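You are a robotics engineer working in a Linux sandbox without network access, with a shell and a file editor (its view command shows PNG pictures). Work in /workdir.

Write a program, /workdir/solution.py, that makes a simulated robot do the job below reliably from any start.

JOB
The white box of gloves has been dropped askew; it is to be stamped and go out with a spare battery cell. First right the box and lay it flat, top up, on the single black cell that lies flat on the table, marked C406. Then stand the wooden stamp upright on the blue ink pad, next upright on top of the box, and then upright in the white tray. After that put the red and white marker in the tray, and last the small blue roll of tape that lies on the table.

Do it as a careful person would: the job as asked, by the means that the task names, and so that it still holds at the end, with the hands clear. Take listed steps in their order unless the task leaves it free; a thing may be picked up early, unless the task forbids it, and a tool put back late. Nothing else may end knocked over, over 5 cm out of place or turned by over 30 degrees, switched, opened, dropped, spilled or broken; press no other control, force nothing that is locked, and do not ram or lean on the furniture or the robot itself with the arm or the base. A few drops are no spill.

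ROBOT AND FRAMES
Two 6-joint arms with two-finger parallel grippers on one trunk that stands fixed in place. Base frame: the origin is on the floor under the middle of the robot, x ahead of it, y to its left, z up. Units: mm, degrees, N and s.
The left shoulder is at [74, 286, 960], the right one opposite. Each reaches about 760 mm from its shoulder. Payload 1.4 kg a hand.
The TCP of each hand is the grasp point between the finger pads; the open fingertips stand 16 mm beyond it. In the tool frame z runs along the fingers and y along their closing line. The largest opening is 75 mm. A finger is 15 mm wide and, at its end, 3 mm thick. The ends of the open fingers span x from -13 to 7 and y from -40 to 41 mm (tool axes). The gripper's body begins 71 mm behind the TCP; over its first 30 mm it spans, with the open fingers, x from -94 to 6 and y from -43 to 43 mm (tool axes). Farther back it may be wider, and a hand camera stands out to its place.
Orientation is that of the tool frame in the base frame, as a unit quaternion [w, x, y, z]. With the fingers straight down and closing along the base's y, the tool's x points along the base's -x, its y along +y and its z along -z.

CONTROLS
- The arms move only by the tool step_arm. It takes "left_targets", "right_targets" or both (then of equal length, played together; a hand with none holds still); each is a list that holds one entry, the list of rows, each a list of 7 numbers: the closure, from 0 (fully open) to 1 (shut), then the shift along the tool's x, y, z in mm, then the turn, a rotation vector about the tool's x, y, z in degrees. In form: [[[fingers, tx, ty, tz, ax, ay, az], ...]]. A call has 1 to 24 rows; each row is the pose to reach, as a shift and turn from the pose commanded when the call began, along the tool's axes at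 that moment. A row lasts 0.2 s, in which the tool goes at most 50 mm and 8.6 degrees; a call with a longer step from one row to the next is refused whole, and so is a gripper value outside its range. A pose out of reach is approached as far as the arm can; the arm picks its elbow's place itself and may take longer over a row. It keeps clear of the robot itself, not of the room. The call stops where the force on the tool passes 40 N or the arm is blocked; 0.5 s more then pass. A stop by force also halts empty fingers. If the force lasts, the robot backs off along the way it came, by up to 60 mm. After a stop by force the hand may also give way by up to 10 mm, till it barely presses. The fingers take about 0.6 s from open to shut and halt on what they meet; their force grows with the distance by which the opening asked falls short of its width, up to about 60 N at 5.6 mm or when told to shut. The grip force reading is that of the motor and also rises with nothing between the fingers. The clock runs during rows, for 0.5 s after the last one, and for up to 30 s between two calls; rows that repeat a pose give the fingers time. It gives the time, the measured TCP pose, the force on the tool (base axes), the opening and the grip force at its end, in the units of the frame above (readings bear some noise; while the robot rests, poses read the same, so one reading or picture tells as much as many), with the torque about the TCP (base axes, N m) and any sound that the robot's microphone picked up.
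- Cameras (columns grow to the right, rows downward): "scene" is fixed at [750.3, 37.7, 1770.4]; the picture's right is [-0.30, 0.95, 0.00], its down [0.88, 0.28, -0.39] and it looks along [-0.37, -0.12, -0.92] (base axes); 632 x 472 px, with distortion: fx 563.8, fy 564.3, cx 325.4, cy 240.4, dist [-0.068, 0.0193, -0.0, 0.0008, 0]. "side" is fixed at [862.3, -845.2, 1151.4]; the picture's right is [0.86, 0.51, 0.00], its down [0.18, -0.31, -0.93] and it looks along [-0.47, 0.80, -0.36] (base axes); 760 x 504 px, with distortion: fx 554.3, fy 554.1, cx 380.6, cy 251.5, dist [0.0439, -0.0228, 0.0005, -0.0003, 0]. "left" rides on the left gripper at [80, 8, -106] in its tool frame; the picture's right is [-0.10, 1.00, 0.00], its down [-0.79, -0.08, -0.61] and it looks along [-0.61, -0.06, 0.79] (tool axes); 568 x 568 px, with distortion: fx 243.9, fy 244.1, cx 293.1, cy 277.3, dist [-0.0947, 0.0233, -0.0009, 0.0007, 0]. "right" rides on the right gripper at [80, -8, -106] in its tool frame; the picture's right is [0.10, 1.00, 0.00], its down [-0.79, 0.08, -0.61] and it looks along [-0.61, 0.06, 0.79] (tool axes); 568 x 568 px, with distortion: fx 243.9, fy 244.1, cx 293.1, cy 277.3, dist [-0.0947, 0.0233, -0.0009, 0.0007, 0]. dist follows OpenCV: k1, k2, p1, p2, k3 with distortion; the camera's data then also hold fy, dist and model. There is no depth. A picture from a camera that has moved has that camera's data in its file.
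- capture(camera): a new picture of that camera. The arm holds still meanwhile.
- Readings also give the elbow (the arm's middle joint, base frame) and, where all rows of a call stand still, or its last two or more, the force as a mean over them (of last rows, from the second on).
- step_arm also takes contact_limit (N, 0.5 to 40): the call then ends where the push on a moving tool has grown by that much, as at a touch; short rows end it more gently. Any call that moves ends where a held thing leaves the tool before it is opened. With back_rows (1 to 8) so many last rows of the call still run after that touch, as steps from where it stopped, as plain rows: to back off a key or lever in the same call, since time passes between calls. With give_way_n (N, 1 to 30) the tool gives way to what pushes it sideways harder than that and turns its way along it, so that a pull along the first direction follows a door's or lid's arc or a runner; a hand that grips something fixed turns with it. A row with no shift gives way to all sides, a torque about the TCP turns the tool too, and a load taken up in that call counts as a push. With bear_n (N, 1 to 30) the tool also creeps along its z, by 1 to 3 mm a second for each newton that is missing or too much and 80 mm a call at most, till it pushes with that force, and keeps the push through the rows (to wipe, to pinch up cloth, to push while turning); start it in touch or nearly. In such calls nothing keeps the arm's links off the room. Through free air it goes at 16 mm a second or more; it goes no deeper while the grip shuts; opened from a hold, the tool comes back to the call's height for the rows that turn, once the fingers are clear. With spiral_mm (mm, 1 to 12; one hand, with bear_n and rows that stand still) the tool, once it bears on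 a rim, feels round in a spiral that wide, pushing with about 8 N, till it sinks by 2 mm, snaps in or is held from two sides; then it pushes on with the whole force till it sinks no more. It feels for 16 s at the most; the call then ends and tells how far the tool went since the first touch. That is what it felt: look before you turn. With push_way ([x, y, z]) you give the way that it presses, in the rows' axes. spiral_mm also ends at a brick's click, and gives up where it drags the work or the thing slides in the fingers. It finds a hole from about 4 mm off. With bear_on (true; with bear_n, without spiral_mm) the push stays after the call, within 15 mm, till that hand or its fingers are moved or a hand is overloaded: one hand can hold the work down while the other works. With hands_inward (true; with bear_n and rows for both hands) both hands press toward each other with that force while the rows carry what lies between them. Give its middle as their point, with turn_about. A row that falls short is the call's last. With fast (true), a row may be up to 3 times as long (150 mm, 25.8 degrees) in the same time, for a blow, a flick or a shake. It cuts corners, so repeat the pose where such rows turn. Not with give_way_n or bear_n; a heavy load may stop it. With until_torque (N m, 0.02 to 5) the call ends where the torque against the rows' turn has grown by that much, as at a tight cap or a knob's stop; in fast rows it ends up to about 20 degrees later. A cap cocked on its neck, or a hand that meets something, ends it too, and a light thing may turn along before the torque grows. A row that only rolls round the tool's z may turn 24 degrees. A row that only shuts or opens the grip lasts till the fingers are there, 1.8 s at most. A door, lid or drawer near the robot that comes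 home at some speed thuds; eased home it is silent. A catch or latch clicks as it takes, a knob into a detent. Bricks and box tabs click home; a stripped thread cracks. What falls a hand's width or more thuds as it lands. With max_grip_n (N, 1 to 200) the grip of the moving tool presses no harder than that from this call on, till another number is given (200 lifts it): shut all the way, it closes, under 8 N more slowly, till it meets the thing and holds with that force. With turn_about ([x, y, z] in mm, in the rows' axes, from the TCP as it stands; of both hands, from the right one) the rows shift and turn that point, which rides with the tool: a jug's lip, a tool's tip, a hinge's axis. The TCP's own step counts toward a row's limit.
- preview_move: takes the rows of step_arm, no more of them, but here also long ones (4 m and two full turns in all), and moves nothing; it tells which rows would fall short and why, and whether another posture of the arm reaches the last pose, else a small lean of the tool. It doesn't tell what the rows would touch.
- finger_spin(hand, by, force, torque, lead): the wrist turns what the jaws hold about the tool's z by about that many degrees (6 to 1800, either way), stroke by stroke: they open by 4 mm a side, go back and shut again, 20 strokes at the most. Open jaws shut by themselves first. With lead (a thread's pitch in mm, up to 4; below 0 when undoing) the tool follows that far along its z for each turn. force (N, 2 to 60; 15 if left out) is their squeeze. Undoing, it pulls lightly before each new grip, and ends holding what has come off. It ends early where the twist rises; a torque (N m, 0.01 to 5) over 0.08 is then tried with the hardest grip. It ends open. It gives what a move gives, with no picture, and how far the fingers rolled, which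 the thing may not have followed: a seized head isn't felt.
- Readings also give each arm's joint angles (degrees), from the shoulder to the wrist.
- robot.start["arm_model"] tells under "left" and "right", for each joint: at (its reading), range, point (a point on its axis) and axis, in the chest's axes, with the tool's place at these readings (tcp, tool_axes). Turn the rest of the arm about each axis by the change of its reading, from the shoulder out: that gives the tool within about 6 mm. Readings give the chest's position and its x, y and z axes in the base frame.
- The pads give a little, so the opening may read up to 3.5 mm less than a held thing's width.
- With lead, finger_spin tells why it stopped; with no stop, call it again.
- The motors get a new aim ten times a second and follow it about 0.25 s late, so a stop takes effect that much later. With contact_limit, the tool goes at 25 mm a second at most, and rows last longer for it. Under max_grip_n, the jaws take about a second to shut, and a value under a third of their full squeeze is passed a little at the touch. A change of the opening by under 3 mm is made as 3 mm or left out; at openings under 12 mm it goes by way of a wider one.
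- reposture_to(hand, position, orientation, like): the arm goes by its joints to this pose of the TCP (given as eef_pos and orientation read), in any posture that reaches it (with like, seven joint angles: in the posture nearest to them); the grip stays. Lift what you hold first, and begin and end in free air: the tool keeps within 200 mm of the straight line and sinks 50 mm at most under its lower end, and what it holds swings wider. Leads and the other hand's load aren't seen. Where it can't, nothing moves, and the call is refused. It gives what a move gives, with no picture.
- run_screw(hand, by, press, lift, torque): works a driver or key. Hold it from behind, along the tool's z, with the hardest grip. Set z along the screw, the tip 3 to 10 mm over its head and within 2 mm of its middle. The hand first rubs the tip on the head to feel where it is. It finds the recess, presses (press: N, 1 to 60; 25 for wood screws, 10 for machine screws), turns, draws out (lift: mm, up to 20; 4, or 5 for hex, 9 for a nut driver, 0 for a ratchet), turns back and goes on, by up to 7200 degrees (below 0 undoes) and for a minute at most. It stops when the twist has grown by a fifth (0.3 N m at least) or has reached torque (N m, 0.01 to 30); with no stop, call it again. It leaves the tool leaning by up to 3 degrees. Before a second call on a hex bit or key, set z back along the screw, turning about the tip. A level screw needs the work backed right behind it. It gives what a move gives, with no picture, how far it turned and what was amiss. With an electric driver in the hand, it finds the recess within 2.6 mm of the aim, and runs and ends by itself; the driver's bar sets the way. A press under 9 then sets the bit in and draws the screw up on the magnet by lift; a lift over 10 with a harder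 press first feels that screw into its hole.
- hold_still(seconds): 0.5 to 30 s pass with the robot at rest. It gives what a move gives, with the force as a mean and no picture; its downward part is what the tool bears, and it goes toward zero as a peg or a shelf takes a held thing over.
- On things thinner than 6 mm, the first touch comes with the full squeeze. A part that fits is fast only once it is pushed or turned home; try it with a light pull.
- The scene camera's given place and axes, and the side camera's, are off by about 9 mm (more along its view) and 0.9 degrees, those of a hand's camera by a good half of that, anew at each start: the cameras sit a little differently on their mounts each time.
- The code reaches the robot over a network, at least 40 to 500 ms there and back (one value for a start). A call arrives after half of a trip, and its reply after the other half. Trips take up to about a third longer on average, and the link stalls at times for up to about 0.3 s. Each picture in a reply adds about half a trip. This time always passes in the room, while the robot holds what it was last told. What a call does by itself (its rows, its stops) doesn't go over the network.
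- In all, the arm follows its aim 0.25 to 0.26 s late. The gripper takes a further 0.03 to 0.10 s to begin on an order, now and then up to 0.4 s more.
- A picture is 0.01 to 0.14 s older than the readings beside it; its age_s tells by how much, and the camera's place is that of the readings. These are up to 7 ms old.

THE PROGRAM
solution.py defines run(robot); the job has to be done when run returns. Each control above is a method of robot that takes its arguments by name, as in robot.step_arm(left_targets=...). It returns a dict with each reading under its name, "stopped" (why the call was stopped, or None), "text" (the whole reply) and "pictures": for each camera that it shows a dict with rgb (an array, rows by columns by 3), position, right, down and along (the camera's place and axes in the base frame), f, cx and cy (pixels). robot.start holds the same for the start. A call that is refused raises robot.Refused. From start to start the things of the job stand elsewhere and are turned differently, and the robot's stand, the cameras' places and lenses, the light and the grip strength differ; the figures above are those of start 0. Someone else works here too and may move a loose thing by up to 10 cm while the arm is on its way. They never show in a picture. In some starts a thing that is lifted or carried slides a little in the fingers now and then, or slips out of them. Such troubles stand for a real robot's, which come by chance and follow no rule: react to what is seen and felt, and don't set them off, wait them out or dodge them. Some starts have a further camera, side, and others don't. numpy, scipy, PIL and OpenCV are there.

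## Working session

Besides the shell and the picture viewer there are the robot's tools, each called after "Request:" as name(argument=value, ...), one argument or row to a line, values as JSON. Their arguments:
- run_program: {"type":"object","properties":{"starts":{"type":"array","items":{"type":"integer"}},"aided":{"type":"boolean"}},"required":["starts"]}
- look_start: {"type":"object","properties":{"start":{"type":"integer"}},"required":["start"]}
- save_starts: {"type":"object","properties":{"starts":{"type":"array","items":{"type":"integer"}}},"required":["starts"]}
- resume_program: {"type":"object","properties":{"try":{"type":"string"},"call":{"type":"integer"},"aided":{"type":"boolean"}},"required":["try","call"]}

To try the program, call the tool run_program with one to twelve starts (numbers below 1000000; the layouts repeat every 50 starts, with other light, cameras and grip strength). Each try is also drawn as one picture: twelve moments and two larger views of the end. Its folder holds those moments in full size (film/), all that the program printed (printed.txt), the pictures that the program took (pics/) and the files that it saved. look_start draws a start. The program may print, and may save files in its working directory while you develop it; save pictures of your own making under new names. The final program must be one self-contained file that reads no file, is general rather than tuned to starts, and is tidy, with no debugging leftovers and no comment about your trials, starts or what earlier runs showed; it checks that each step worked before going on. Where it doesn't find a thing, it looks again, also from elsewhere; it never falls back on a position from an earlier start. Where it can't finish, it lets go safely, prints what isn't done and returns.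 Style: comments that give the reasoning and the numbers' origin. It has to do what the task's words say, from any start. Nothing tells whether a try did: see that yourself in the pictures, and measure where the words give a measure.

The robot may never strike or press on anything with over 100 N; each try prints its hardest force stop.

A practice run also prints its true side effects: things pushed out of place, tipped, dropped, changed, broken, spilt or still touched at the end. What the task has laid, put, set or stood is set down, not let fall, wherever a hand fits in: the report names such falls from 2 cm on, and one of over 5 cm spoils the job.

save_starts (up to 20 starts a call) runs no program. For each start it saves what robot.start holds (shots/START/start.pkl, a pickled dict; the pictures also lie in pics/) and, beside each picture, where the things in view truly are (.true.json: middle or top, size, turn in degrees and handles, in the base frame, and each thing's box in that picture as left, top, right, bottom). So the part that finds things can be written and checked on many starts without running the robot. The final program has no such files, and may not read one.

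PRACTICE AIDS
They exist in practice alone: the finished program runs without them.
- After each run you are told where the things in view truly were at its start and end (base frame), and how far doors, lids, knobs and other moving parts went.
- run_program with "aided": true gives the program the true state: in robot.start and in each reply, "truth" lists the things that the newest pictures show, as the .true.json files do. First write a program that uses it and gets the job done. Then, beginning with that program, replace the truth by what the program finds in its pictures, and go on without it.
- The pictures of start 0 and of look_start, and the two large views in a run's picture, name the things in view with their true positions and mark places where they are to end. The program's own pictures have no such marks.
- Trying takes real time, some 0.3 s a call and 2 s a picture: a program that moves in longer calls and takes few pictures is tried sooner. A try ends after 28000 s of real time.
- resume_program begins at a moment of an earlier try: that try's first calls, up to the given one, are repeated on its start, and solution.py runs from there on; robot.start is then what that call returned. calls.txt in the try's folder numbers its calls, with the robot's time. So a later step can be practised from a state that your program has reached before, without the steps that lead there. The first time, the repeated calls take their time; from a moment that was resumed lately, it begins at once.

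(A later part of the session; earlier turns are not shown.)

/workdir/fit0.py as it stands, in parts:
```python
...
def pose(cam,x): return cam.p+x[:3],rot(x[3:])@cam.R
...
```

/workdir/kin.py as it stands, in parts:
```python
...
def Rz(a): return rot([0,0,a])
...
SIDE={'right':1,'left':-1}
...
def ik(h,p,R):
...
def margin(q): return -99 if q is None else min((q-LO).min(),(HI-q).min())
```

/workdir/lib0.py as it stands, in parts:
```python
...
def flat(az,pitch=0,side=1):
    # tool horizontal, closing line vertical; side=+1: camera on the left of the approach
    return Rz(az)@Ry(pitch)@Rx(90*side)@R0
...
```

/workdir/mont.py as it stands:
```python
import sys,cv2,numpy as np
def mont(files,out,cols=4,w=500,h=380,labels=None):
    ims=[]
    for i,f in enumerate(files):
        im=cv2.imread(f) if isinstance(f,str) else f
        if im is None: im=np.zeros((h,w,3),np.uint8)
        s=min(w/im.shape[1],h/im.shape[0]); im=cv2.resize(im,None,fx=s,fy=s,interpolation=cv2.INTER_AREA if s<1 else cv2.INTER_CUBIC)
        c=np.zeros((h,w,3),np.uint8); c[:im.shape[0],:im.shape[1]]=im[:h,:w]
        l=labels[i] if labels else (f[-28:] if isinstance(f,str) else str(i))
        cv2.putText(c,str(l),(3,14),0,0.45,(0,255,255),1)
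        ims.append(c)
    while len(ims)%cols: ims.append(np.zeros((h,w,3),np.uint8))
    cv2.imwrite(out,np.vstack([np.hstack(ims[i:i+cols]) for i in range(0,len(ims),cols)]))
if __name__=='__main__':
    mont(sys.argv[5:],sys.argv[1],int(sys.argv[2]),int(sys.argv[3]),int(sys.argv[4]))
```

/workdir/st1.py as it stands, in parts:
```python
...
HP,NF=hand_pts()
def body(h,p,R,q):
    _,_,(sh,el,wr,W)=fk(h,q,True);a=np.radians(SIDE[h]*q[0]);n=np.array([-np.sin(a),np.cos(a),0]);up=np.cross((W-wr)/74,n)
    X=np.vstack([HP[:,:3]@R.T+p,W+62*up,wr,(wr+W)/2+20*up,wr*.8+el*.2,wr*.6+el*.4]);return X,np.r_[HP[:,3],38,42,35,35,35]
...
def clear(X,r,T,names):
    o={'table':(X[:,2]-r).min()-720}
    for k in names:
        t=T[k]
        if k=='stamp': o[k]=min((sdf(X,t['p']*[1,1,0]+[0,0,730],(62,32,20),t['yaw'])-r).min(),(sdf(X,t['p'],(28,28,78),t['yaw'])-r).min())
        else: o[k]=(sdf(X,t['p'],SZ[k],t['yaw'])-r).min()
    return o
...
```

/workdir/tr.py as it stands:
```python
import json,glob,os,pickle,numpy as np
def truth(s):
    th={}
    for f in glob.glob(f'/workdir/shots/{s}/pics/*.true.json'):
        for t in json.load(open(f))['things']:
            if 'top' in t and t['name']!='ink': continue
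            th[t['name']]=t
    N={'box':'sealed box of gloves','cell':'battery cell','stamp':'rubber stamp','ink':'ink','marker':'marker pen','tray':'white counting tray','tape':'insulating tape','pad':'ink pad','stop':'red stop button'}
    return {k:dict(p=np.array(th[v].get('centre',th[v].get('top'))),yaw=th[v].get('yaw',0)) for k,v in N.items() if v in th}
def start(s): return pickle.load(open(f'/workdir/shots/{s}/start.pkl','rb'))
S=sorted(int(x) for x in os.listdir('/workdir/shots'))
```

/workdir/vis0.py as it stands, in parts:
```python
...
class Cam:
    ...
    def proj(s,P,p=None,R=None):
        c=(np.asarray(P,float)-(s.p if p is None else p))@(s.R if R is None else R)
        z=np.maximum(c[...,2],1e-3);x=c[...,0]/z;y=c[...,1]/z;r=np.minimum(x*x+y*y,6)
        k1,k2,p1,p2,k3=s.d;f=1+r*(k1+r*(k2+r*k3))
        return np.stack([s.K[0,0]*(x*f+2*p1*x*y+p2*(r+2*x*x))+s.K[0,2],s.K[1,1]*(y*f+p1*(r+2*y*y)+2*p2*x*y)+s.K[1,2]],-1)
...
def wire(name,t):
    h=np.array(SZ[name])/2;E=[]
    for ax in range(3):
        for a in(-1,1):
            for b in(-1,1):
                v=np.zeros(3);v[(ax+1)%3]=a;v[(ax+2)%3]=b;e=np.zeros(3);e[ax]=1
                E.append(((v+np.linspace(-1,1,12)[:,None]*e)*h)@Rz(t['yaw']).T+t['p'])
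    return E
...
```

```bash
cd /workdir; cat vis0.py; cat fit0.py; cat cal.py; cat e5.py
```

```text
import numpy as np,cv2,pickle
from kin import *
class Cam:
    def __init__(s,pic):
        s.rgb=pic['rgb'];s.p=np.array(pic['position'],float)
        M=np.array([pic['right'],pic['down'],pic['along']],float).T
        u,_,v=np.linalg.svd(M);s.R=u@v
        s.K=np.array([[pic['f'],0,pic['cx']],[0,pic.get('fy',pic['f']),pic['cy']],[0,0,1]]);s.d=np.array(pic.get('dist',np.zeros(5)),float)
    def proj(s,P,p=None,R=None):
        c=(np.asarray(P,float)-(s.p if p is None else p))@(s.R if R is None else R)
        z=np.maximum(c[...,2],1e-3);x=c[...,0]/z;y=c[...,1]/z;r=np.minimum(x*x+y*y,6)
        k1,k2,p1,p2,k3=s.d;f=1+r*(k1+r*(k2+r*k3))
        return np.stack([s.K[0,0]*(x*f+2*p1*x*y+p2*(r+2*x*x))+s.K[0,2],s.K[1,1]*(y*f+p1*(r+2*y*y)+2*p2*x*y)+s.K[1,2]],-1)
SZ={'box':(214,122,66),'cell':(182,122,45),'tray':(200,150,40),'pad':(110,144,16),'ink':(96,58,0),'stamp':(62,32,78),'marker':(135,20,18),'tape':(62,62,19)}
def wire(name,t):
    h=np.array(SZ[name])/2;E=[]
    for ax in range(3):
        for a in(-1,1):
            for b in(-1,1):
                v=np.zeros(3);v[(ax+1)%3]=a;v[(ax+2)%3]=b;e=np.zeros(3);e[ax]=1
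                E.append(((v+np.linspace(-1,1,12)[:,None]*e)*h)@Rz(t['yaw']).T+t['p'])
    return E
def draw(cam,T,im=None,col=(0,255,0),S=1):
    if im is None: im=cv2.resize(cam.rgb[...,::-1],None,fx=S,fy=S)
    for k,t in T.items():
        if k in SZ:
            for e in wire(k,t):
                if ((e-cam.p)@cam.R[:,2]).min()>20: cv2.polylines(im,[np.int32(np.clip((cam.proj(e)+.5)*S-.5,-2000,4000)*8)],False,col,1,cv2.LINE_AA,3)
    return im
from vis0 import *
from scipy.optimize import least_squares
from scipy.ndimage import map_coordinates
def cuboid_edges(size,c,yaw,eye,step=5,faces=None):
    h=np.array(size)/2;R=Rz(yaw);e=R.T@(eye-c);P=[];D=[];K=[]
    for ax in range(3):
        if h[ax]==0: continue
        i,j=(ax+1)%3,(ax+2)%3
        for a in(-1,1):
            for b in(-1,1):
                if not(e[i]*a>h[i] or e[j]*b>h[j]): continue
                v=np.zeros(3);v[i]=a*h[i];v[j]=b*h[j];d=np.zeros(3);d[ax]=1
                if h[2]==0 and ((i==2 and a<0)or(j==2 and b<0)): continue
                top=v[2]>=0 and ax!=2
                if faces=='top' and not top: continue
                t=np.arange(-h[ax]+4,h[ax]-3,step)
                P.append((v+t[:,None]*d)@R.T+c);D.append(np.tile(R@d,(len(t),1)))
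    return np.vstack(P),np.vstack(D)
def pose(cam,x): return cam.p+x[:3],rot(x[3:])@cam.R
def refine(cam,T,x,G,ranges=(6,4,3,2,2)):
    for rg in ranges:
        p,R=pose(cam,x)
        PD=[cuboid_edges(SZ[k],T[k]['p'],T[k]['yaw'],p,faces=f) for k,f in(('box',None),('cell',None),('ink',None))]
        P=np.vstack([a for a,b in PD]);D=np.vstack([b for a,b in PD])
        u=cam.proj(P,p,R);t=cam.proj(P+D,p,R)-u;n=np.stack([t[:,1],-t[:,0]],1);n/=np.linalg.norm(n,axis=1)[:,None]+1e-9
        ok=(u.min(1)>8)&(u.max(1)<560)&((P-p)@R[:,2]>30)
        P,u,n=P[ok],u[ok],n[ok]
        o=np.arange(-rg-1,rg+1.1,.5);S=u[:,None]+o[None,:,None]*n[:,None]
        v=cv2.remap(G,S[...,0].astype('f4'),S[...,1].astype('f4'),cv2.INTER_CUBIC)
        g=np.linalg.norm(v[:,2:]-v[:,:-2],axis=2);o=o[1:-1]
        k=g[:,1:-1].argmax(1)+1;i=np.arange(len(k));a,b,c=g[i,k-1],g[i,k],g[i,k+1]
        ok=(b>8)&(b>=a)&(b>=c)
        off=o[k]+.25*(a-c)/np.minimum(a-2*b+c,-1e-6)
        q=(u+off[:,None]*n)[ok];P=P[ok];n=n[ok]
        f=lambda x:np.r_[((cam.proj(P,*pose(cam,x))-q)*n).sum(1),x/np.array([20,20,20,8,8,8])]
        r=least_squares(f,x,loss='cauchy',f_scale=max(.4,rg/5));x=r.x
    e=np.abs(r.fun[:-6]);J=r.jac
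    return x,(e<.7).sum(),len(e),np.sqrt(np.diag(np.linalg.inv(J.T@J)))
def solve(cam,T):
    G=cv2.GaussianBlur(cam.rgb.astype('f4'),(0,0),.7);L=G.min(2)
    c=T['box']['p']+[0,0,33];cor=np.array([[1,1,0],[1,-1,0],[-1,-1,0],[-1,1,0]])*[107,61,0]@Rz(T['box']['yaw']).T+c
    P,D=cuboid_edges(SZ['box'],T['box']['p'],T['box']['yaw'],cam.p+[0,0,500],faces='top')
    N=np.cross(D,[0,0,1]);N*=np.sign(((c-P)*N).sum(1))[:,None]
    Lb=cv2.GaussianBlur(L,(0,0),2.5)
    rng=np.random.default_rng(0)
    def sc(X):
        out=[]
        for x in X:
            p,R=pose(cam,x);u=cam.proj(P,p,R);n=cam.proj(P+N,p,R)-u;t=cam.proj(P+D,p,R)-u;m=np.stack([t[:,1],-t[:,0]],1);m*=(np.sign((m*n).sum(1))/np.linalg.norm(m,axis=1))[:,None]
            a=map_coordinates(Lb,(u+4*m)[:,::-1].T,order=0);b=map_coordinates(Lb,(u-4*m)[:,::-1].T,order=0,cval=255)
            out.append(np.minimum(np.maximum(a-b,0)*(a/255)**2,70).mean())
        return np.array(out)
    mu=np.zeros(6);C=np.diag([8,8,8,3,3,3.])**2
    for it in range(7):
        X=rng.multivariate_normal(mu,C,400);X=X[np.argsort(-sc(X))[:25]];mu=X.mean(0);C=np.cov(X.T)*1.5
    return refine(cam,T,mu,G)
if __name__=='__main__':
    np.set_printoptions(precision=1,suppress=True,linewidth=200)
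    from mont import mont
    out={};ims=[]
    for s in (1,5,17):
        T,pics=pickle.load(open(f'runs/004_start{s}/pics.pkl','rb'))
        for i,(h,r,l) in enumerate(pics[:-1]):
            cam=Cam(r['pictures'][h]);x,n,m,sd=solve(cam,T)
            out[s,i]=(h,l,cam.p,cam.R,x,n,m,sd)
            if i in(0,7,14,24):
                cam.p,cam.R=pose(cam,x);ims.append(draw(cam,T))
    pickle.dump(out,open('fit0.pkl','wb'));mont(ims,'v/a.png',4,400,400)
CAL={(1, 'right'): ([-0.4, 0.44, 0.62, -1.09, -0.35, -0.21, -4.58, 0.81, 9.23], [77.5, -8.5, -102.7], [[0.099, -0.7914, -0.6033], [0.995, 0.0723, 0.0686], [-0.0107, -0.607, 0.7946]]), (1, 'left'): ([-0.61, 0.45, 0.21, 0.73, -1.65, -0.88, 1.56, 3.24, 4.52], [89.1, 7.8, -112.6], [[-0.0929, -0.7827, -0.6154], [0.9956, -0.0786, -0.0503], [-0.009, -0.6174, 0.7866]]), (5, 'right'): ([-0.31, 0.38, -0.21, 3.89, 1.03, 0.94, 12.63, 2.09, 1.66], [74.5, -8.4, -91.8], [[0.104, -0.789, -0.6055], [0.9945, 0.0755, 0.0725], [-0.0115, -0.6097, 0.7925]]), (5, 'left'): ([-0.25, -0.59, 0.57, 0.08, -1.84, -3.98, 2.62, 4.62, -0.15], [80.5, 4.1, -102.7], [[-0.0993, -0.7813, -0.6162], [0.9951, -0.0793, -0.0597], [-0.0022, -0.6191, 0.7853]]), (17, 'right'): ([0.39, 0.52, -0.32, 3.98, 1.84, -2.73, 11.48, 5.64, 2.54], [75.5, -6.7, -94.9], [[0.0975, -0.7865, -0.6098], [0.9952, 0.0792, 0.0571], [0.0034, -0.6125, 0.7905]]), (17, 'left'): ([0.87, 0.32, -0.56, 0.86, 2.1, -4.9, -1.29, -1.17, 0.18], [81.6, 17.5, -118.0], [[-0.0906, -0.7852, -0.6126], [0.9959, -0.0734, -0.0531], [-0.0033, -0.6149, 0.7886]])}

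def setcal(T):
    global C
    s={507:1,499:5,549:17}[int(T['box']['p'][0])];C={h:[np.array(a) for a in CAL[s,h]] for h in SIDE}
def true_pose(arm):
    z=C[arm.h][0];p,R=fk(arm.h,arm.q()+z[:6]);return p+z[6:],R
def to_read(h,p,R):
    z=C[h][0];return fk(h,ik(h,p-z[6:],R)-z[:6])
def paddle(n,al,be,flip):
    N=Rz(n)@[1,0,0];t=Rz(n)@[0,1,0];zf=np.array([0,0,-1.])*np.cos(np.radians(al))+t*np.sin(np.radians(al))
    z=zf*np.cos(np.radians(be))+N*np.sin(np.radians(be));y=np.cross(zf,N)*flip
    return np.array([np.cross(y,z),y,z]).T
def lim(q): return -99 if q is None else min(margin(q),q[2]-13.8-22)
def hp(h,c,yaw,o,u,gap=0):
    R=paddle(yaw if h=='right' else yaw+180,*o);return c+Rz(yaw)@[-(107+gap)*SIDE[h],u,5]-R@[5,0,16],R
def run(robot):
    A=Arm(robot,'right');B=Arm(robot,'left');T=get_truth(robot.start);setcal(T);arms={'right':A,'left':B}
    b=T['box']['p'];c=T['cell']['p']*[1,1,0]+[0,0,798];Y=102
    def tb(tag):
        t=get_truth(robot.capture(camera='side')).get('box');l=A.last;print(tag,l['t'],t and (t['p'],t['yaw'],t['tilt']),l['right_ft_force'],l['left_ft_force'],'gap %.1f'%np.linalg.norm(true_pose(A)[0]-true_pose(B)[0]),l['stopped'])
    O={}
    for h in SIDE:
        best=None
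        for o in [(al,be,f) for al in range(-90,91,10) for be in range(10,81,10) for f in(1,-1)]:
            m=99
            for cc,yaw in((b,97),(b+[0,0,100],97),(c,Y),(c+[0,0,60],Y)):
                p,R=hp(h,cc,yaw,o,0);m=min(m,lim(ik(h,p,R)))
                if (p+R@[88,0,-116])[2]<800 or (p+R@[-94,0,-60])[2]<800: m=-1
            sc=min(m,15)-.05*abs(o[0])
            if best is None or sc>best[0]: best=(sc,o)
        O[h]=best[1];print(h,best)
    for h,a in arms.items():
        p,R=hp(h,b,97,O[h],0,15);a.g=.4;a.joint(ik(h,*to_read(h,p+[0,0,80],R)));a.line(*to_read(h,p,R))
        a.line(a.p+p-true_pose(a)[0])
    def both(steps,**kw):
        # steps: (shift, yaw) of the box about its middle
        P={h:a.meas() for h,a in arms.items()};mid=(P['left'][0]+P['right'][0])/2
        rows={h+'_targets':[[[.4]+(R.T@(mid+d+Rz(y)@(p-mid)-p)).tolist()+rotvec(R.T@Rz(y)@R).tolist() for d,y in steps]] for h,(p,R) in P.items()}
        A.last=B.last=robot.step_arm(**rows,**kw)
        for a in arms.values(): a.p,a.R=a.meas()
        print([l for l in A.last['text'].split('\n') if not l.startswith(('left_','right_','chest','t:','left joints','right joints'))])
    Z=np.zeros(3);K=dict(bear_n=12,hands_inward=True)
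    both([(Z,0)]);tb('pre');both([(Z,0)]*8,**K);tb('squeeze');robot.capture(camera='left');robot.capture(camera='right')
    both([(Z+[0,0,4*k],0) for k in range(1,12)],**K);tb('up')
    d=(c-b)*[1,1,0]
    for i in range(2): both([(d*k/32,(Y-97)*k/32) for k in range(1,17)],**K);tb('over')
    both([(Z-[0,0,3*k],0) for k in range(1,15)],**K);tb('down')
    A.line(A.p+Rz(Y)@[-25,0,0],mm=5);B.line(B.p+Rz(Y)@[25,0,0],mm=5);tb('open')
```

```bash
cd /workdir; cat runs/007_start5/printed.txt | cut -c1-400; ls runs/007_start5 runs/007_start5/pics runs/007_start5/film; cat st1.py; cat e4.py
```

```text
right (13.5, (-30, 10, 1))
left (14.5, (10, 50, -1))
[]
pre 13.5 (array([499., -23., 793.]), -83.0, 0) [0.1, -0.9, 2.2] [-0.1, -0.4, 2.6] gap 260.4 None
[]
squeeze 16.2 (array([498., -27., 793.]), -82.0, 0) [-1.5, -5.1, 1.3] [-4.2, 7.7, 0.5] gap 235.8 None
[]
up 20.2 (array([497., -30., 794.]), -82.0, 2) [0.1, -9.8, -4.4] [-0.2, 9.6, -2.4] gap 230.2 None
[]
over 24.4 (array([ 530., -111.,  794.]), -77.0, 1) [-4.5, -7.7, 0.1] [-8.8, 19.0, 2.1] gap 229.3 None
['left hand out of reach, approached as far as the arm can: row 13 (row 13: the arm is stretched; short by 1.0 mm and 0.0 degrees)']
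over 28.3 (array([ 561., -191.,  793.]), -72.0, 1) [-3.3, -9.1, -1.6] [-3.7, 16.9, 2.9] gap 231.4 None
['left hand out of reach, approached as far as the arm can: row 1 (row 1: the arm is stretched; short by 1.0 mm and 0.0 degrees)', 'stops so far: 1', 'stopped in row 2 (left hand): the arm was blocked (hand on something outside); the commanded pose is now the measured one']
down 30.1 (array([ 559., -191.,  780.]), -72.0, 13) [-0.1, -0.3, 0.8] [3.6, -2.3, -1.1] gap 250.8 stopped in row 2 (left hand): the arm was blocked (hand on something outside); the commanded pose is now the measured one
open 32.2 (array([ 559., -191.,  780.]), -72.0, 13) [-5.5, 1.2, 0.0] [-2.1, 1.3, -0.5] gap 279.6 None
runs/007_start5:
calls.txt
film
film.png
pics
printed.txt
solution.py

runs/007_start5/film:
00_0s.png
01_5s.png
02_5s.png
03_12s.png
04_12s.png
05_17s.png
06_17s.png
07_24s.png
08_24s.png
09_30s.png
10_30s.png
11_35s.png

runs/007_start5/pics:
000_left.json
000_left.png
000_right.json
000_right.png
000_scene.json
000_scene.png
000_side.json
000_side.png
010_side.json
010_side.png
012_side.json
012_side.png
013_left.json
013_left.png
015_right.json
015_right.png
017_side.json
017_side.png
020_side.json
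020_side.png
022_side.json
022_side.png
025_side.json
025_side.png
028_side.json
028_side.png
from tr import *
from kin import *
exec(open('lib0.py').read())
from vis0 import SZ
def hand_pts(w=75,h='right'):
    P=[];F=[]
    for z,x0,t in ((15,-8,3),(8,-11,3.5),(0,-13,4.5),(-10,-18,6),(-20,-25,10),(-30,-35,14),(-40,-48,18),(-50,-70,22),(-58,-94,23),(-70,-94,23)):
        for x in np.linspace(x0,7,int((7-x0)/12)+2):
            for sg in(-1,1):
                P+=[(x,sg*w/2,z,0),(x,sg*(w/2+t),z,0)]
    nf=len(P)
    for z in(-71,-86,-101):
        for x in np.linspace(-94,6,6):
            for y in(-43,0,43): P.append((x,y,z,0))
    for z in(-110,-135,-160,-180): P.append((-44,0,z,31))
    for x in(0,25,50,70): P.append((x,-8*SIDE[h],-118,7))
    P.append((88,-8*SIDE[h],-116,17))
    return np.array(P,float),nf
HP,NF=hand_pts()
def body(h,p,R,q):
    _,_,(sh,el,wr,W)=fk(h,q,True);a=np.radians(SIDE[h]*q[0]);n=np.array([-np.sin(a),np.cos(a),0]);up=np.cross((W-wr)/74,n)
    X=np.vstack([HP[:,:3]@R.T+p,W+62*up,wr,(wr+W)/2+20*up,wr*.8+el*.2,wr*.6+el*.4]);return X,np.r_[HP[:,3],38,42,35,35,35]
def sdf(X,c,size,yaw):
    d=np.abs((X-c)@Rz(yaw))-np.array(size)/2
    return np.linalg.norm(np.maximum(d,0),axis=1)+np.minimum(d.max(1),0)
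def clear(X,r,T,names):
    o={'table':(X[:,2]-r).min()-720}
    for k in names:
        t=T[k]
        if k=='stamp': o[k]=min((sdf(X,t['p']*[1,1,0]+[0,0,730],(62,32,20),t['yaw'])-r).min(),(sdf(X,t['p'],(28,28,78),t['yaw'])-r).min())
        else: o[k]=(sdf(X,t['p'],SZ[k],t['yaw'])-r).min()
    return o
if __name__=='__main__':
  for s in S:
    T=truth(s);b=T['box'];B=Rz(b['yaw']+180);picks=[]   # B x: 97deg
    for side in(1,-1):
      for psi in range(-50,21,10):
        for pitch in(2,5,8):
          for u in(-20,0,20,40):
            R=flat(b['yaw']+180+psi,pitch,side)
            d=25.6+u*.122-5
            tip=b['p']+B@[-107+d,u,0];p=tip-16*R[:,2]
            com=R.T@(b['p']-p)
            if abs(com[0])>45: continue
            q=ik('right',p,R);m=min(margin(q),margin(ik('right',p-40*R[:,2],R)))
            if m<3: continue
            X,r=body('right',p,R,q);c=clear(X,r,T,('cell','pad','marker','stamp'))
            picks.append((side,psi,pitch,u,m,min(v for k,v in c.items() if k!='stamp'),c['stamp'],com[0],p,R))
    good=[x for x in picks if x[5]>8];g2=[x for x in good if x[6]>10]
    res=[]
    for side in(1,-1):
      G=[x for x in good if x[0]==side]
      best=None
      for x in sorted(G,key=lambda x:abs(x[7])+3*x[2])[:6]:
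        rel=x[9].T@(b['p']-x[8])
        for az in range(-70,130,6):
          for pitch in(2,5,8,12):
            R=flat(az,pitch,side);R2=flat(az,x[2],side);p=T['cell']['p']*[1,1,0]+[0,0,798]-R2@rel
            q=ik('right',p,R)
            if min(margin(q),margin(ik('right',p-30*R[:,2],R)))<3: continue
            X,r=body('right',p,R,q);c=clear(X,r,T,('cell','pad','tray'));cc=c.pop('cell')
            if min(c.values())<8: continue
            cost=pitch+2*max(0,4-cc)
            if best is None or cost<best[0]: best=(round(cost),az,pitch,round(cc))
      res.append((len(G),sum(x[6]>10 for x in G),min([x[2] for x in G],default=None),best))
    print(s,len(picks),res)
def run(robot):
    A=Arm(robot,'right');B=Arm(robot,'left');T=get_truth(robot.start);setcal(T)
    B.joint(ik('left',np.array([280,400,990.]),down(10)))
    b=T['box'];Bx=Rz(b['yaw']+180);side=1;u=10;R=flat(b['yaw']+180-10,3,side)
    p=b['p']+Bx@[-107+22,u,0]-16*R[:,2]
    def tb(tag):
        t=get_truth(robot.capture(camera='side'));print(tag,t.get('box'),A.last['right_grip_width'],A.last['right_gripper_force'],A.last['right_ft_force'],A.last['right_moment'])
    def seen():
        cam=Cam(robot.capture(camera='right')['pictures']['right']);pt,Rt=true_pose(A);cam.p=pt+Rt@C['right'][1];cam.R=Rt@C['right'][2]
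        x,n,m,sd=refine(cam,T,np.zeros(6),cv2.GaussianBlur(cam.rgb.astype('f4'),(0,0),.7),(12,9,6,4,3,2,2));cam.p,cam.R=pose(cam,x)
        Rt=cam.R@C['right'][2].T;pt=cam.p-Rt@C['right'][1];cv2.imwrite('o%d.png'%(A.last['t']*10),draw(cam,T));print('x',x,n,m);return pt,Rt
    pre=p-40*R[:,2]
    A.joint(ik('right',*to_read('right',pre+[0,0,120],R)))
    A.line(*to_read('right',pre,R))
    for k in range(3):
        pt,Rt=seen();print('off',pt-pre,rotvec(Rt@R.T))
        A.line(A.p+pre-pt,R@Rt.T@A.R)
    m0=A.meas()[0]
    for k in range(1,5):
        A.line(A.p+m0+(p-pre)*k/4-A.meas()[0]);print(A.meas()[0]-m0-(p-pre)*k/4)
    tb('in');robot.capture(camera='right')
    A.line(A.p,g=1);A.line(A.p);tb('shut')
    for k in range(3): A.line(A.p+[0,0,15],mm=5);tb('up')
    robot.capture(camera='right');A.say()
    A.line(A.p+[30,-100,0],Rz(-20)@A.R,mm=15,deg=3);tb('moved');A.say()
    robot.hold_still(seconds=5);tb('held')
    A.line(A.p+[-30,100,0],Rz(20)@A.R,mm=15,deg=3);A.line(A.p-[0,0,43],mm=5);tb('down');A.line(A.p,g=0);tb('open')
```

View /workdir/runs/007_start5/film.png

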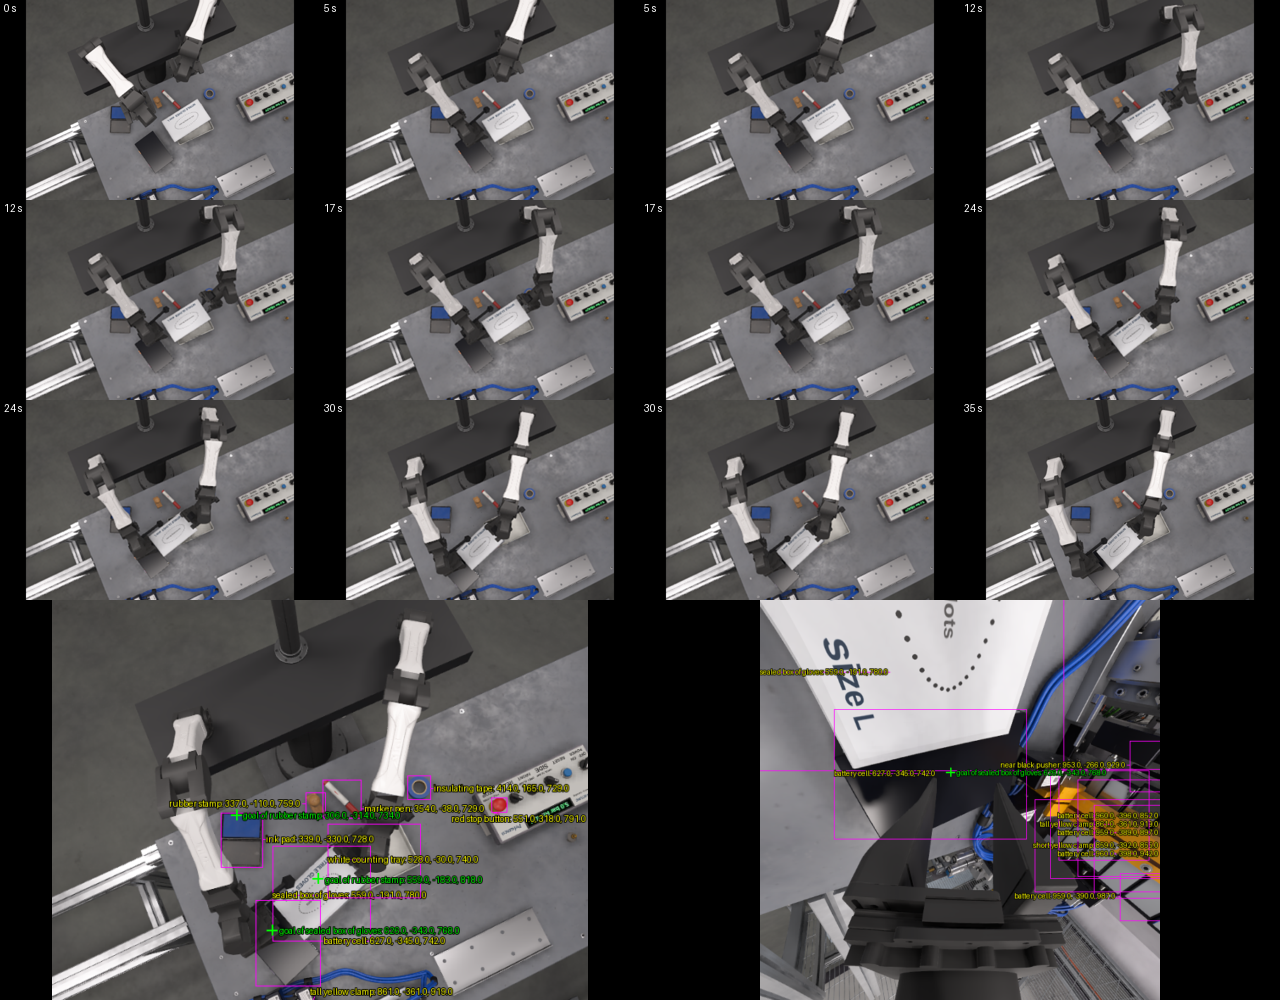

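```bash
cd /workdir; cat runs/007_start5/calls.txt | cut -c1-220 | sed -n 8,22p; python3 -c "
import cv2
from mont import mont
d='runs/007_start5/pics/'
ims=[cv2.imread(d+f) for f in ('012_side.png','017_side.png')]
print(ims[0].shape)
mont(ims+[d+'013_left.png',d+'015_right.png'],'v/a.png',2,760,520)"
```

```text
8 13.7 s capture
9 16.2 s step_arm
10 16.4 s capture
11 16.7 s capture
12 17.1 s capture
13 20.2 s step_arm
14 20.4 s capture
15 24.4 s step_arm
16 24.6 s capture
17 28.3 s step_arm
18 28.6 s capture
19 30.1 s step_arm
20 30.3 s capture
21 32.2 s step_arm
22 34.1 s step_arm
(504, 760, 3)
```

View /workdir/v/a.png

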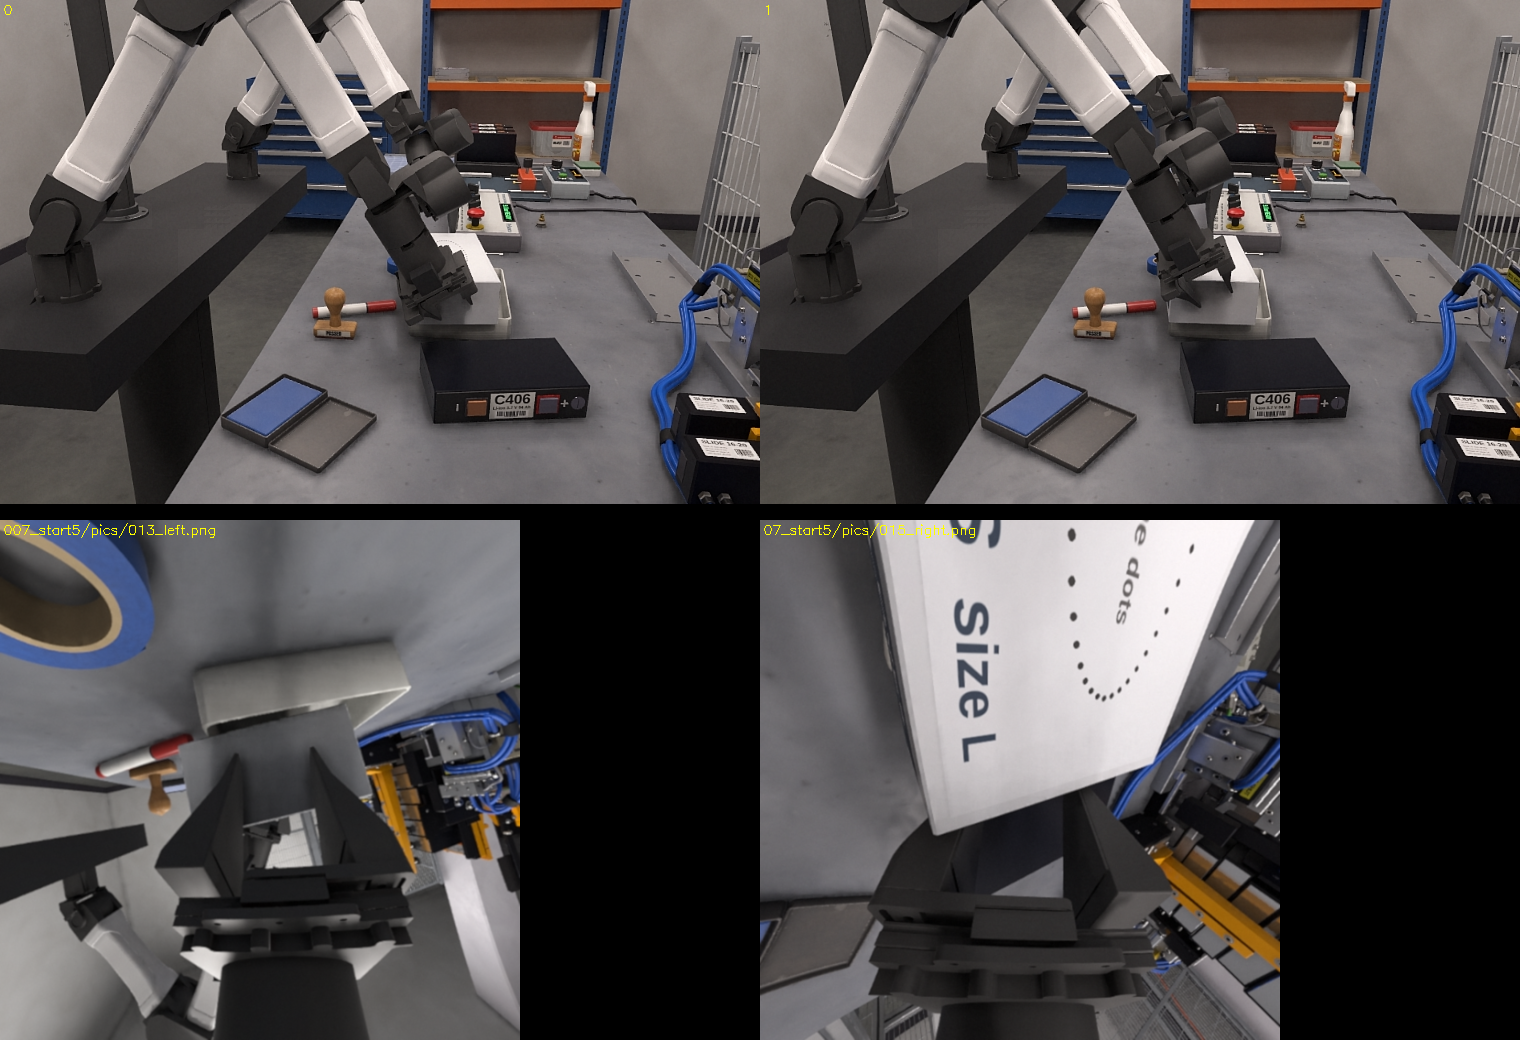

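```bash
cd /workdir; cat > st3.py <<'E'
from st1 import *
import sys
def fing(w=75):
    P=[]
    for z,x0,t in ((16,2,2),(10,-2,3),(5,-8,3.5),(0,-15,4),(-6,-20,5),(-13,-26,6),(-22,-34,10),(-32,-42,15),(-41,-52,19),(-50,-75,23),(-58,-94,23),(-70,-94,23)):
        for x in np.linspace(x0,7,int((7-x0)/12)+2):
            for sg in(-1,1): P+=[(x,sg*w/2,z,0),(x,sg*(w/2+t),z,0)]
    return np.array(P,float)
import st1
st1.HP=np.vstack([fing(),HP[NF:]])
FP=fing()
def study(T,hands=('right','left')):
    b=T['box'];B=Rz(b['yaw']+180);out=[]
    for h in hands:
      for side in(1,-1):
        for psi in range(-110,41,5):
          for pitch in(3,8):
            R=flat(b['yaw']+180+psi,pitch,side)
            for a,u in [(20,u) for u in(-20,0,15,30,45,54)]+[(28,50),(40,50),(55,52)]:
              tip=b['p']+B@[-107+a,u,0];p=tip-R@[5,0,16]
              q=ik(h,p,R);m=margin(q)
              if m<2: continue
              # pad area inside the box outline
              g=np.array([(x,0,z) for z in np.arange(-14,16,2.) for x in np.arange(-28,8,2.) if x>np.interp(z,[-13,0,10,16],[-26,-15,-2,2])])
              L=(g@R.T+p-b['p'])@B;ins=(abs(L[:,0])<107)&(abs(L[:,1])<61)
              if ins.sum()*4<200: continue
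              X,r=body(h,p,R,q);c=clear(X,r,T,('cell','pad','marker','stamp','tray'))
              if c['tray']<2.5: continue
              out.append((h,side,psi,pitch,a,u,round(m),ins.sum()*4,round(c['cell']),round(min(c['pad'],c['table'])),round(c['marker']),round(c['stamp'])))
    return out
if __name__=='__main__':
  for s in S:
    o=study(truth(s));l=[]
    for h in SIDE:
        a=[x for x in o if x[0]==h and x[9]>3]
        f=lambda x:min(x[8],x[11] ,40) if x[10]>3 else -99
        l.append((max([min(x[8],99) for x in a],default=None),max(a,key=f,default=None)))
    print(s,str(l).replace('np.int64','').replace("'",''))
E
time python3 st3.py
```

```text
0 [(38, (right, -1, -50, 8, 20, -20, 3, (612), 38, 9, 111, 45)), (90, (left, 1, -95, 8, 20, 0, 24, (548), 67, 8, 60, 14))]
1 [(99, (right, 1, -75, 8, 20, -20, 3, (428), 136, 22, 52, 43)), (99, (left, 1, -65, 8, 20, -20, 8, (376), 113, 22, 65, 46))]
2 [(99, (right, -1, -60, 8, 20, 30, 6, (504), 128, 22, 27, 19)), (99, (left, 1, -105, 3, 20, 30, 4, (528), 154, 16, 37, 17))]
3 [(99, (right, 1, -80, 8, 20, -20, 14, (464), 120, 22, 49, 52)), (99, (left, 1, -70, 8, 20, -20, 16, (404), 99, 22, 56, 33))]
4 [(99, (right, 1, -80, 3, 20, 0, 4, (464), 51, 16, 64, 43)), (99, (left, 1, -70, 8, 20, 0, 16, (404), 32, 22, 90, 29))]
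5 [(27, (right, -1, -20, 8, 28, 50, 5, (204), 27, 22, 94, 36)), (62, (left, 1, -85, 8, 20, 0, 17, (488), 12, 22, 49, 12))]
6 [(99, (right, 1, -65, 8, 20, -20, 26, (376), 40, 22, 96, 41)), (99, (left, 1, -60, 8, 20, 45, 8, (252), 55, 22, 99, 30))]
7 [(99, (right, 1, -60, 8, 20, -20, 24, (356), 45, 22, 96, 48)), (99, (left, 1, -105, 3, 20, 30, 16, (528), 122, 16, 37, 33))]
8 [(85, (right, 1, -45, 8, 20, -20, 15, (272), 22, 22, 103, 16)), (99, (left, 1, -95, 3, 20, 0, 16, (548), 110, 16, 38, 5))]
9 [(99, (right, 1, -55, 8, 20, 45, 3, (256), 78, 22, 125, 42)), (99, (left, 1, -65, 3, 20, 45, 2, (244), 93, 16, 98, 30))]
10 [(99, (right, 1, -10, 8, 20, 0, 24, (252), 30, 22, 188, 32)), (99, (left, 1, -100, 8, 20, 30, 6, (540), 201, 22, 52, -1))]
11 [(99, (right, 1, -80, 8, 20, -20, 5, (464), 81, 22, 51, 44)), (99, (left, 1, -80, 8, 20, 0, 19, (464), 100, 22, 55, 25))]
12 [(99, (right, 1, -85, 3, 20, 0, 14, (488), 144, 16, 46, 44)), (99, (left, 1, -70, 8, 20, -20, 21, (404), 106, 22, 54, 41))]
13 [(99, (right, 1, -30, 8, 20, 54, 19, (200), 86, 22, 152, 40)), (99, (left, 1, -75, 8, 20, -20, 21, (428), 116, 22, 91, 10))]
14 [(46, (right, 1, -40, 8, 20, 30, 17, (260), 6, 22, 101, 5)), (99, (left, 1, -105, 3, 20, 30, 27, (528), 117, 16, 29, -8))]
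15 [(99, (right, 1, -75, 8, 20, -20, 10, (428), 64, 22, 72, 42)), (99, (left, 1, -75, 8, 20, -20, 19, (428), 64, 22, 72, 40))]
16 [(84, (right, -1, -55, 8, 20, 0, 5, (612), 41, 22, 4, 47)), (94, (left, 1, -70, 3, 20, 45, 6, (236), 52, 16, 19, 43))]
17 [(51, (right, -1, -20, 8, 20, -20, 3, (468), 32, 22, 196, 31)), (99, (left, 1, -90, 8, 20, 0, 25, (520), 85, 22, 84, -1))]
18 [(99, (right, 1, -80, 3, 20, -20, 5, (464), 102, 16, 82, 50)), (99, (left, 1, -55, 8, 20, -20, 6, (332), 51, 22, 126, 36))]
19 [(99, (right, -1, -10, 3, 20, -20, 7, (356), 40, 16, 248, 44)), (99, (left, 1, -100, 8, 20, 15, 36, (580), 144, 22, 90, 37))]
20 [(99, (right, -1, -15, 8, 20, -20, 4, (412), 39, 22, 207, 31)), (99, (left, 1, -95, 8, 20, 0, 35, (548), 137, 22, 81, 9))]
21 [(99, (right, 1, -80, 8, 20, -20, 14, (464), 83, 22, 92, 42)), (99, (left, 1, -65, 8, 20, -20, 12, (376), 52, 22, 119, 30))]
22 [(54, (right, -1, -30, 8, 20, -20, 10, (544), 41, 22, 97, 48)), (99, (left, 1, -90, 8, 20, -20, 22, (520), 102, 22, 49, -3))]
23 [(99, (right, 1, 0, 8, 20, 54, 12, (312), 38, 22, 128, 31)), (99, (left, 1, -65, 8, 20, -20, 14, (376), 74, 22, 95, 1))]
24 [(24, (right, -1, -20, 8, 20, 45, 6, (248), 16, 22, 97, 19)), (69, (left, 1, -80, 8, 20, 15, 12, (464), 11, 22, 53, 16))]
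25 [(99, (right, 1, -20, 8, 20, 54, 7, (228), 47, 22, 95, 44)), (99, (left, 1, -75, 8, 20, -20, 10, (428), 78, 22, 60, 24))]
26 [(99, (right, 1, -65, 8, 20, 45, 8, (248), 45, 7, 176, 42)), (99, (left, 1, -65, 8, 20, 45, 10, (248), 45, 7, 176, 42))]
27 [(99, (right, 1, -45, 8, 20, -20, 35, (272), 44, 22, 292, 50)), (99, (left, 1, -90, 8, 20, 15, 19, (520), 119, 22, 186, 10))]
28 [(99, (right, 1, -70, 3, 20, -20, 9, (404), 86, 16, 149, 49)), (99, (left, 1, -60, 8, 20, -20, 10, (356), 68, 22, 178, 37))]
29 [(99, (right, -1, -15, 8, 20, -20, 5, (412), 38, 22, 156, 38)), (99, (left, 1, -75, 8, 20, 0, 15, (428), 98, 22, 76, -1))]
30 [(99, (right, 1, 0, 8, 28, 50, 11, (548), 21, 22, 184, 29)), (99, (left, 1, -65, 8, 20, -20, 15, (376), 29, 22, 107, 13))]
31 [(99, (right, 1, 0, 8, 20, 54, 8, (312), 29, 22, 103, 39)), (99, (left, 1, -65, 8, 20, 0, 9, (376), 71, 22, 107, -1))]
32 [(59, (right, -1, -20, 8, 20, 45, 6, (248), 39, 22, 98, 39)), (99, (left, 1, -85, 8, 20, 0, 22, (488), 83, 22, 65, 10))]
33 [(99, (right, 1, 5, 8, 28, 50, 7, (572), 28, 22, 156, 29)), (99, (left, 1, -65, 8, 20, -20, 7, (376), 78, 22, 98, 11))]
34 [(36, (right, -1, -30, 8, 20, 45, 4, (232), 36, 22, 162, 44)), (50, (left, 1, -85, 8, 20, 45, 18, (208), 47, 22, 85, 15))]
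35 [(82, (right, -1, -35, 3, 20, -20, 26, (564), 12, 16, 114, 10)), (76, (left, 1, -70, 8, 20, 15, 23, (404), 4, 22, 73, -1))]
36 [(99, (right, 1, -5, 8, 28, 50, 20, (492), 41, 22, 110, 46)), (99, (left, 1, -65, 8, 20, -20, 17, (376), 96, 22, 97, 13))]
37 [(99, (right, 1, -10, 8, 28, 50, 22, (472), 27, 22, 64, 26)), (99, (left, 1, -70, 8, 20, -20, 14, (404), 77, 22, 48, 0))]
38 [(99, (right, 1, -85, 8, 20, 0, 5, (488), 113, 19, 120, 48)), (99, (left, 1, -105, 3, 20, 30, 18, (528), 136, 16, 81, -17))]
39 [(99, (right, 1, -65, 8, 20, -20, 15, (376), 55, 22, 58, 42)), (99, (left, 1, -65, 8, 20, -20, 12, (376), 55, 22, 58, 28))]
real	0m40.540s
user	0m40.438s
sys	0m0.132s
```

```bash
cd /workdir; cat > crops.py <<'E'
from fit0 import *
from mont import mont
import sys
F=pickle.load(open('fit0.pkl','rb'))
ims=[];lab=[]
for name in sys.argv[1:]:
  for s in (1,5,17):
    T,pics=pickle.load(open(f'runs/004_start{s}/pics.pkl','rb'));c=[]
    for i,(h,r,l) in enumerate(pics[:-1]):
        cam=Cam(r['pictures'][h]);cam.p,cam.R=pose(cam,F[s,i][4])
        u=cam.proj(np.vstack(wire(name,T[name])));d=np.linalg.norm(T[name]['p']-cam.p)
        if u.min()>5 and u[:,0].max()<563 and (u[:,1].max()<240 or (u[:,1].max()<420 and (u[:,0].max()<150 or u[:,0].min()>430))) and (T[name]['p']-cam.p)@cam.R[:,2]>0: c.append((d,i,cam,u))
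    for d,i,cam,u in sorted(c,key=lambda x:x[0])[:4:2]:
        m=(u.min(0)+u.max(0))/2;w=int((u.max(0)-u.min(0)).max()*1.2)+10
        ims.append(cv2.getRectSubPix(cam.rgb[...,::-1].copy(),(w,w),tuple(m)));lab.append(f'{s} {i} d{d:.0f}')
mont(ims,'v/a.png',6,260,260,lab)
E
python3 crops.py stamp marker tape pad cell
```

```text
(no output)
```

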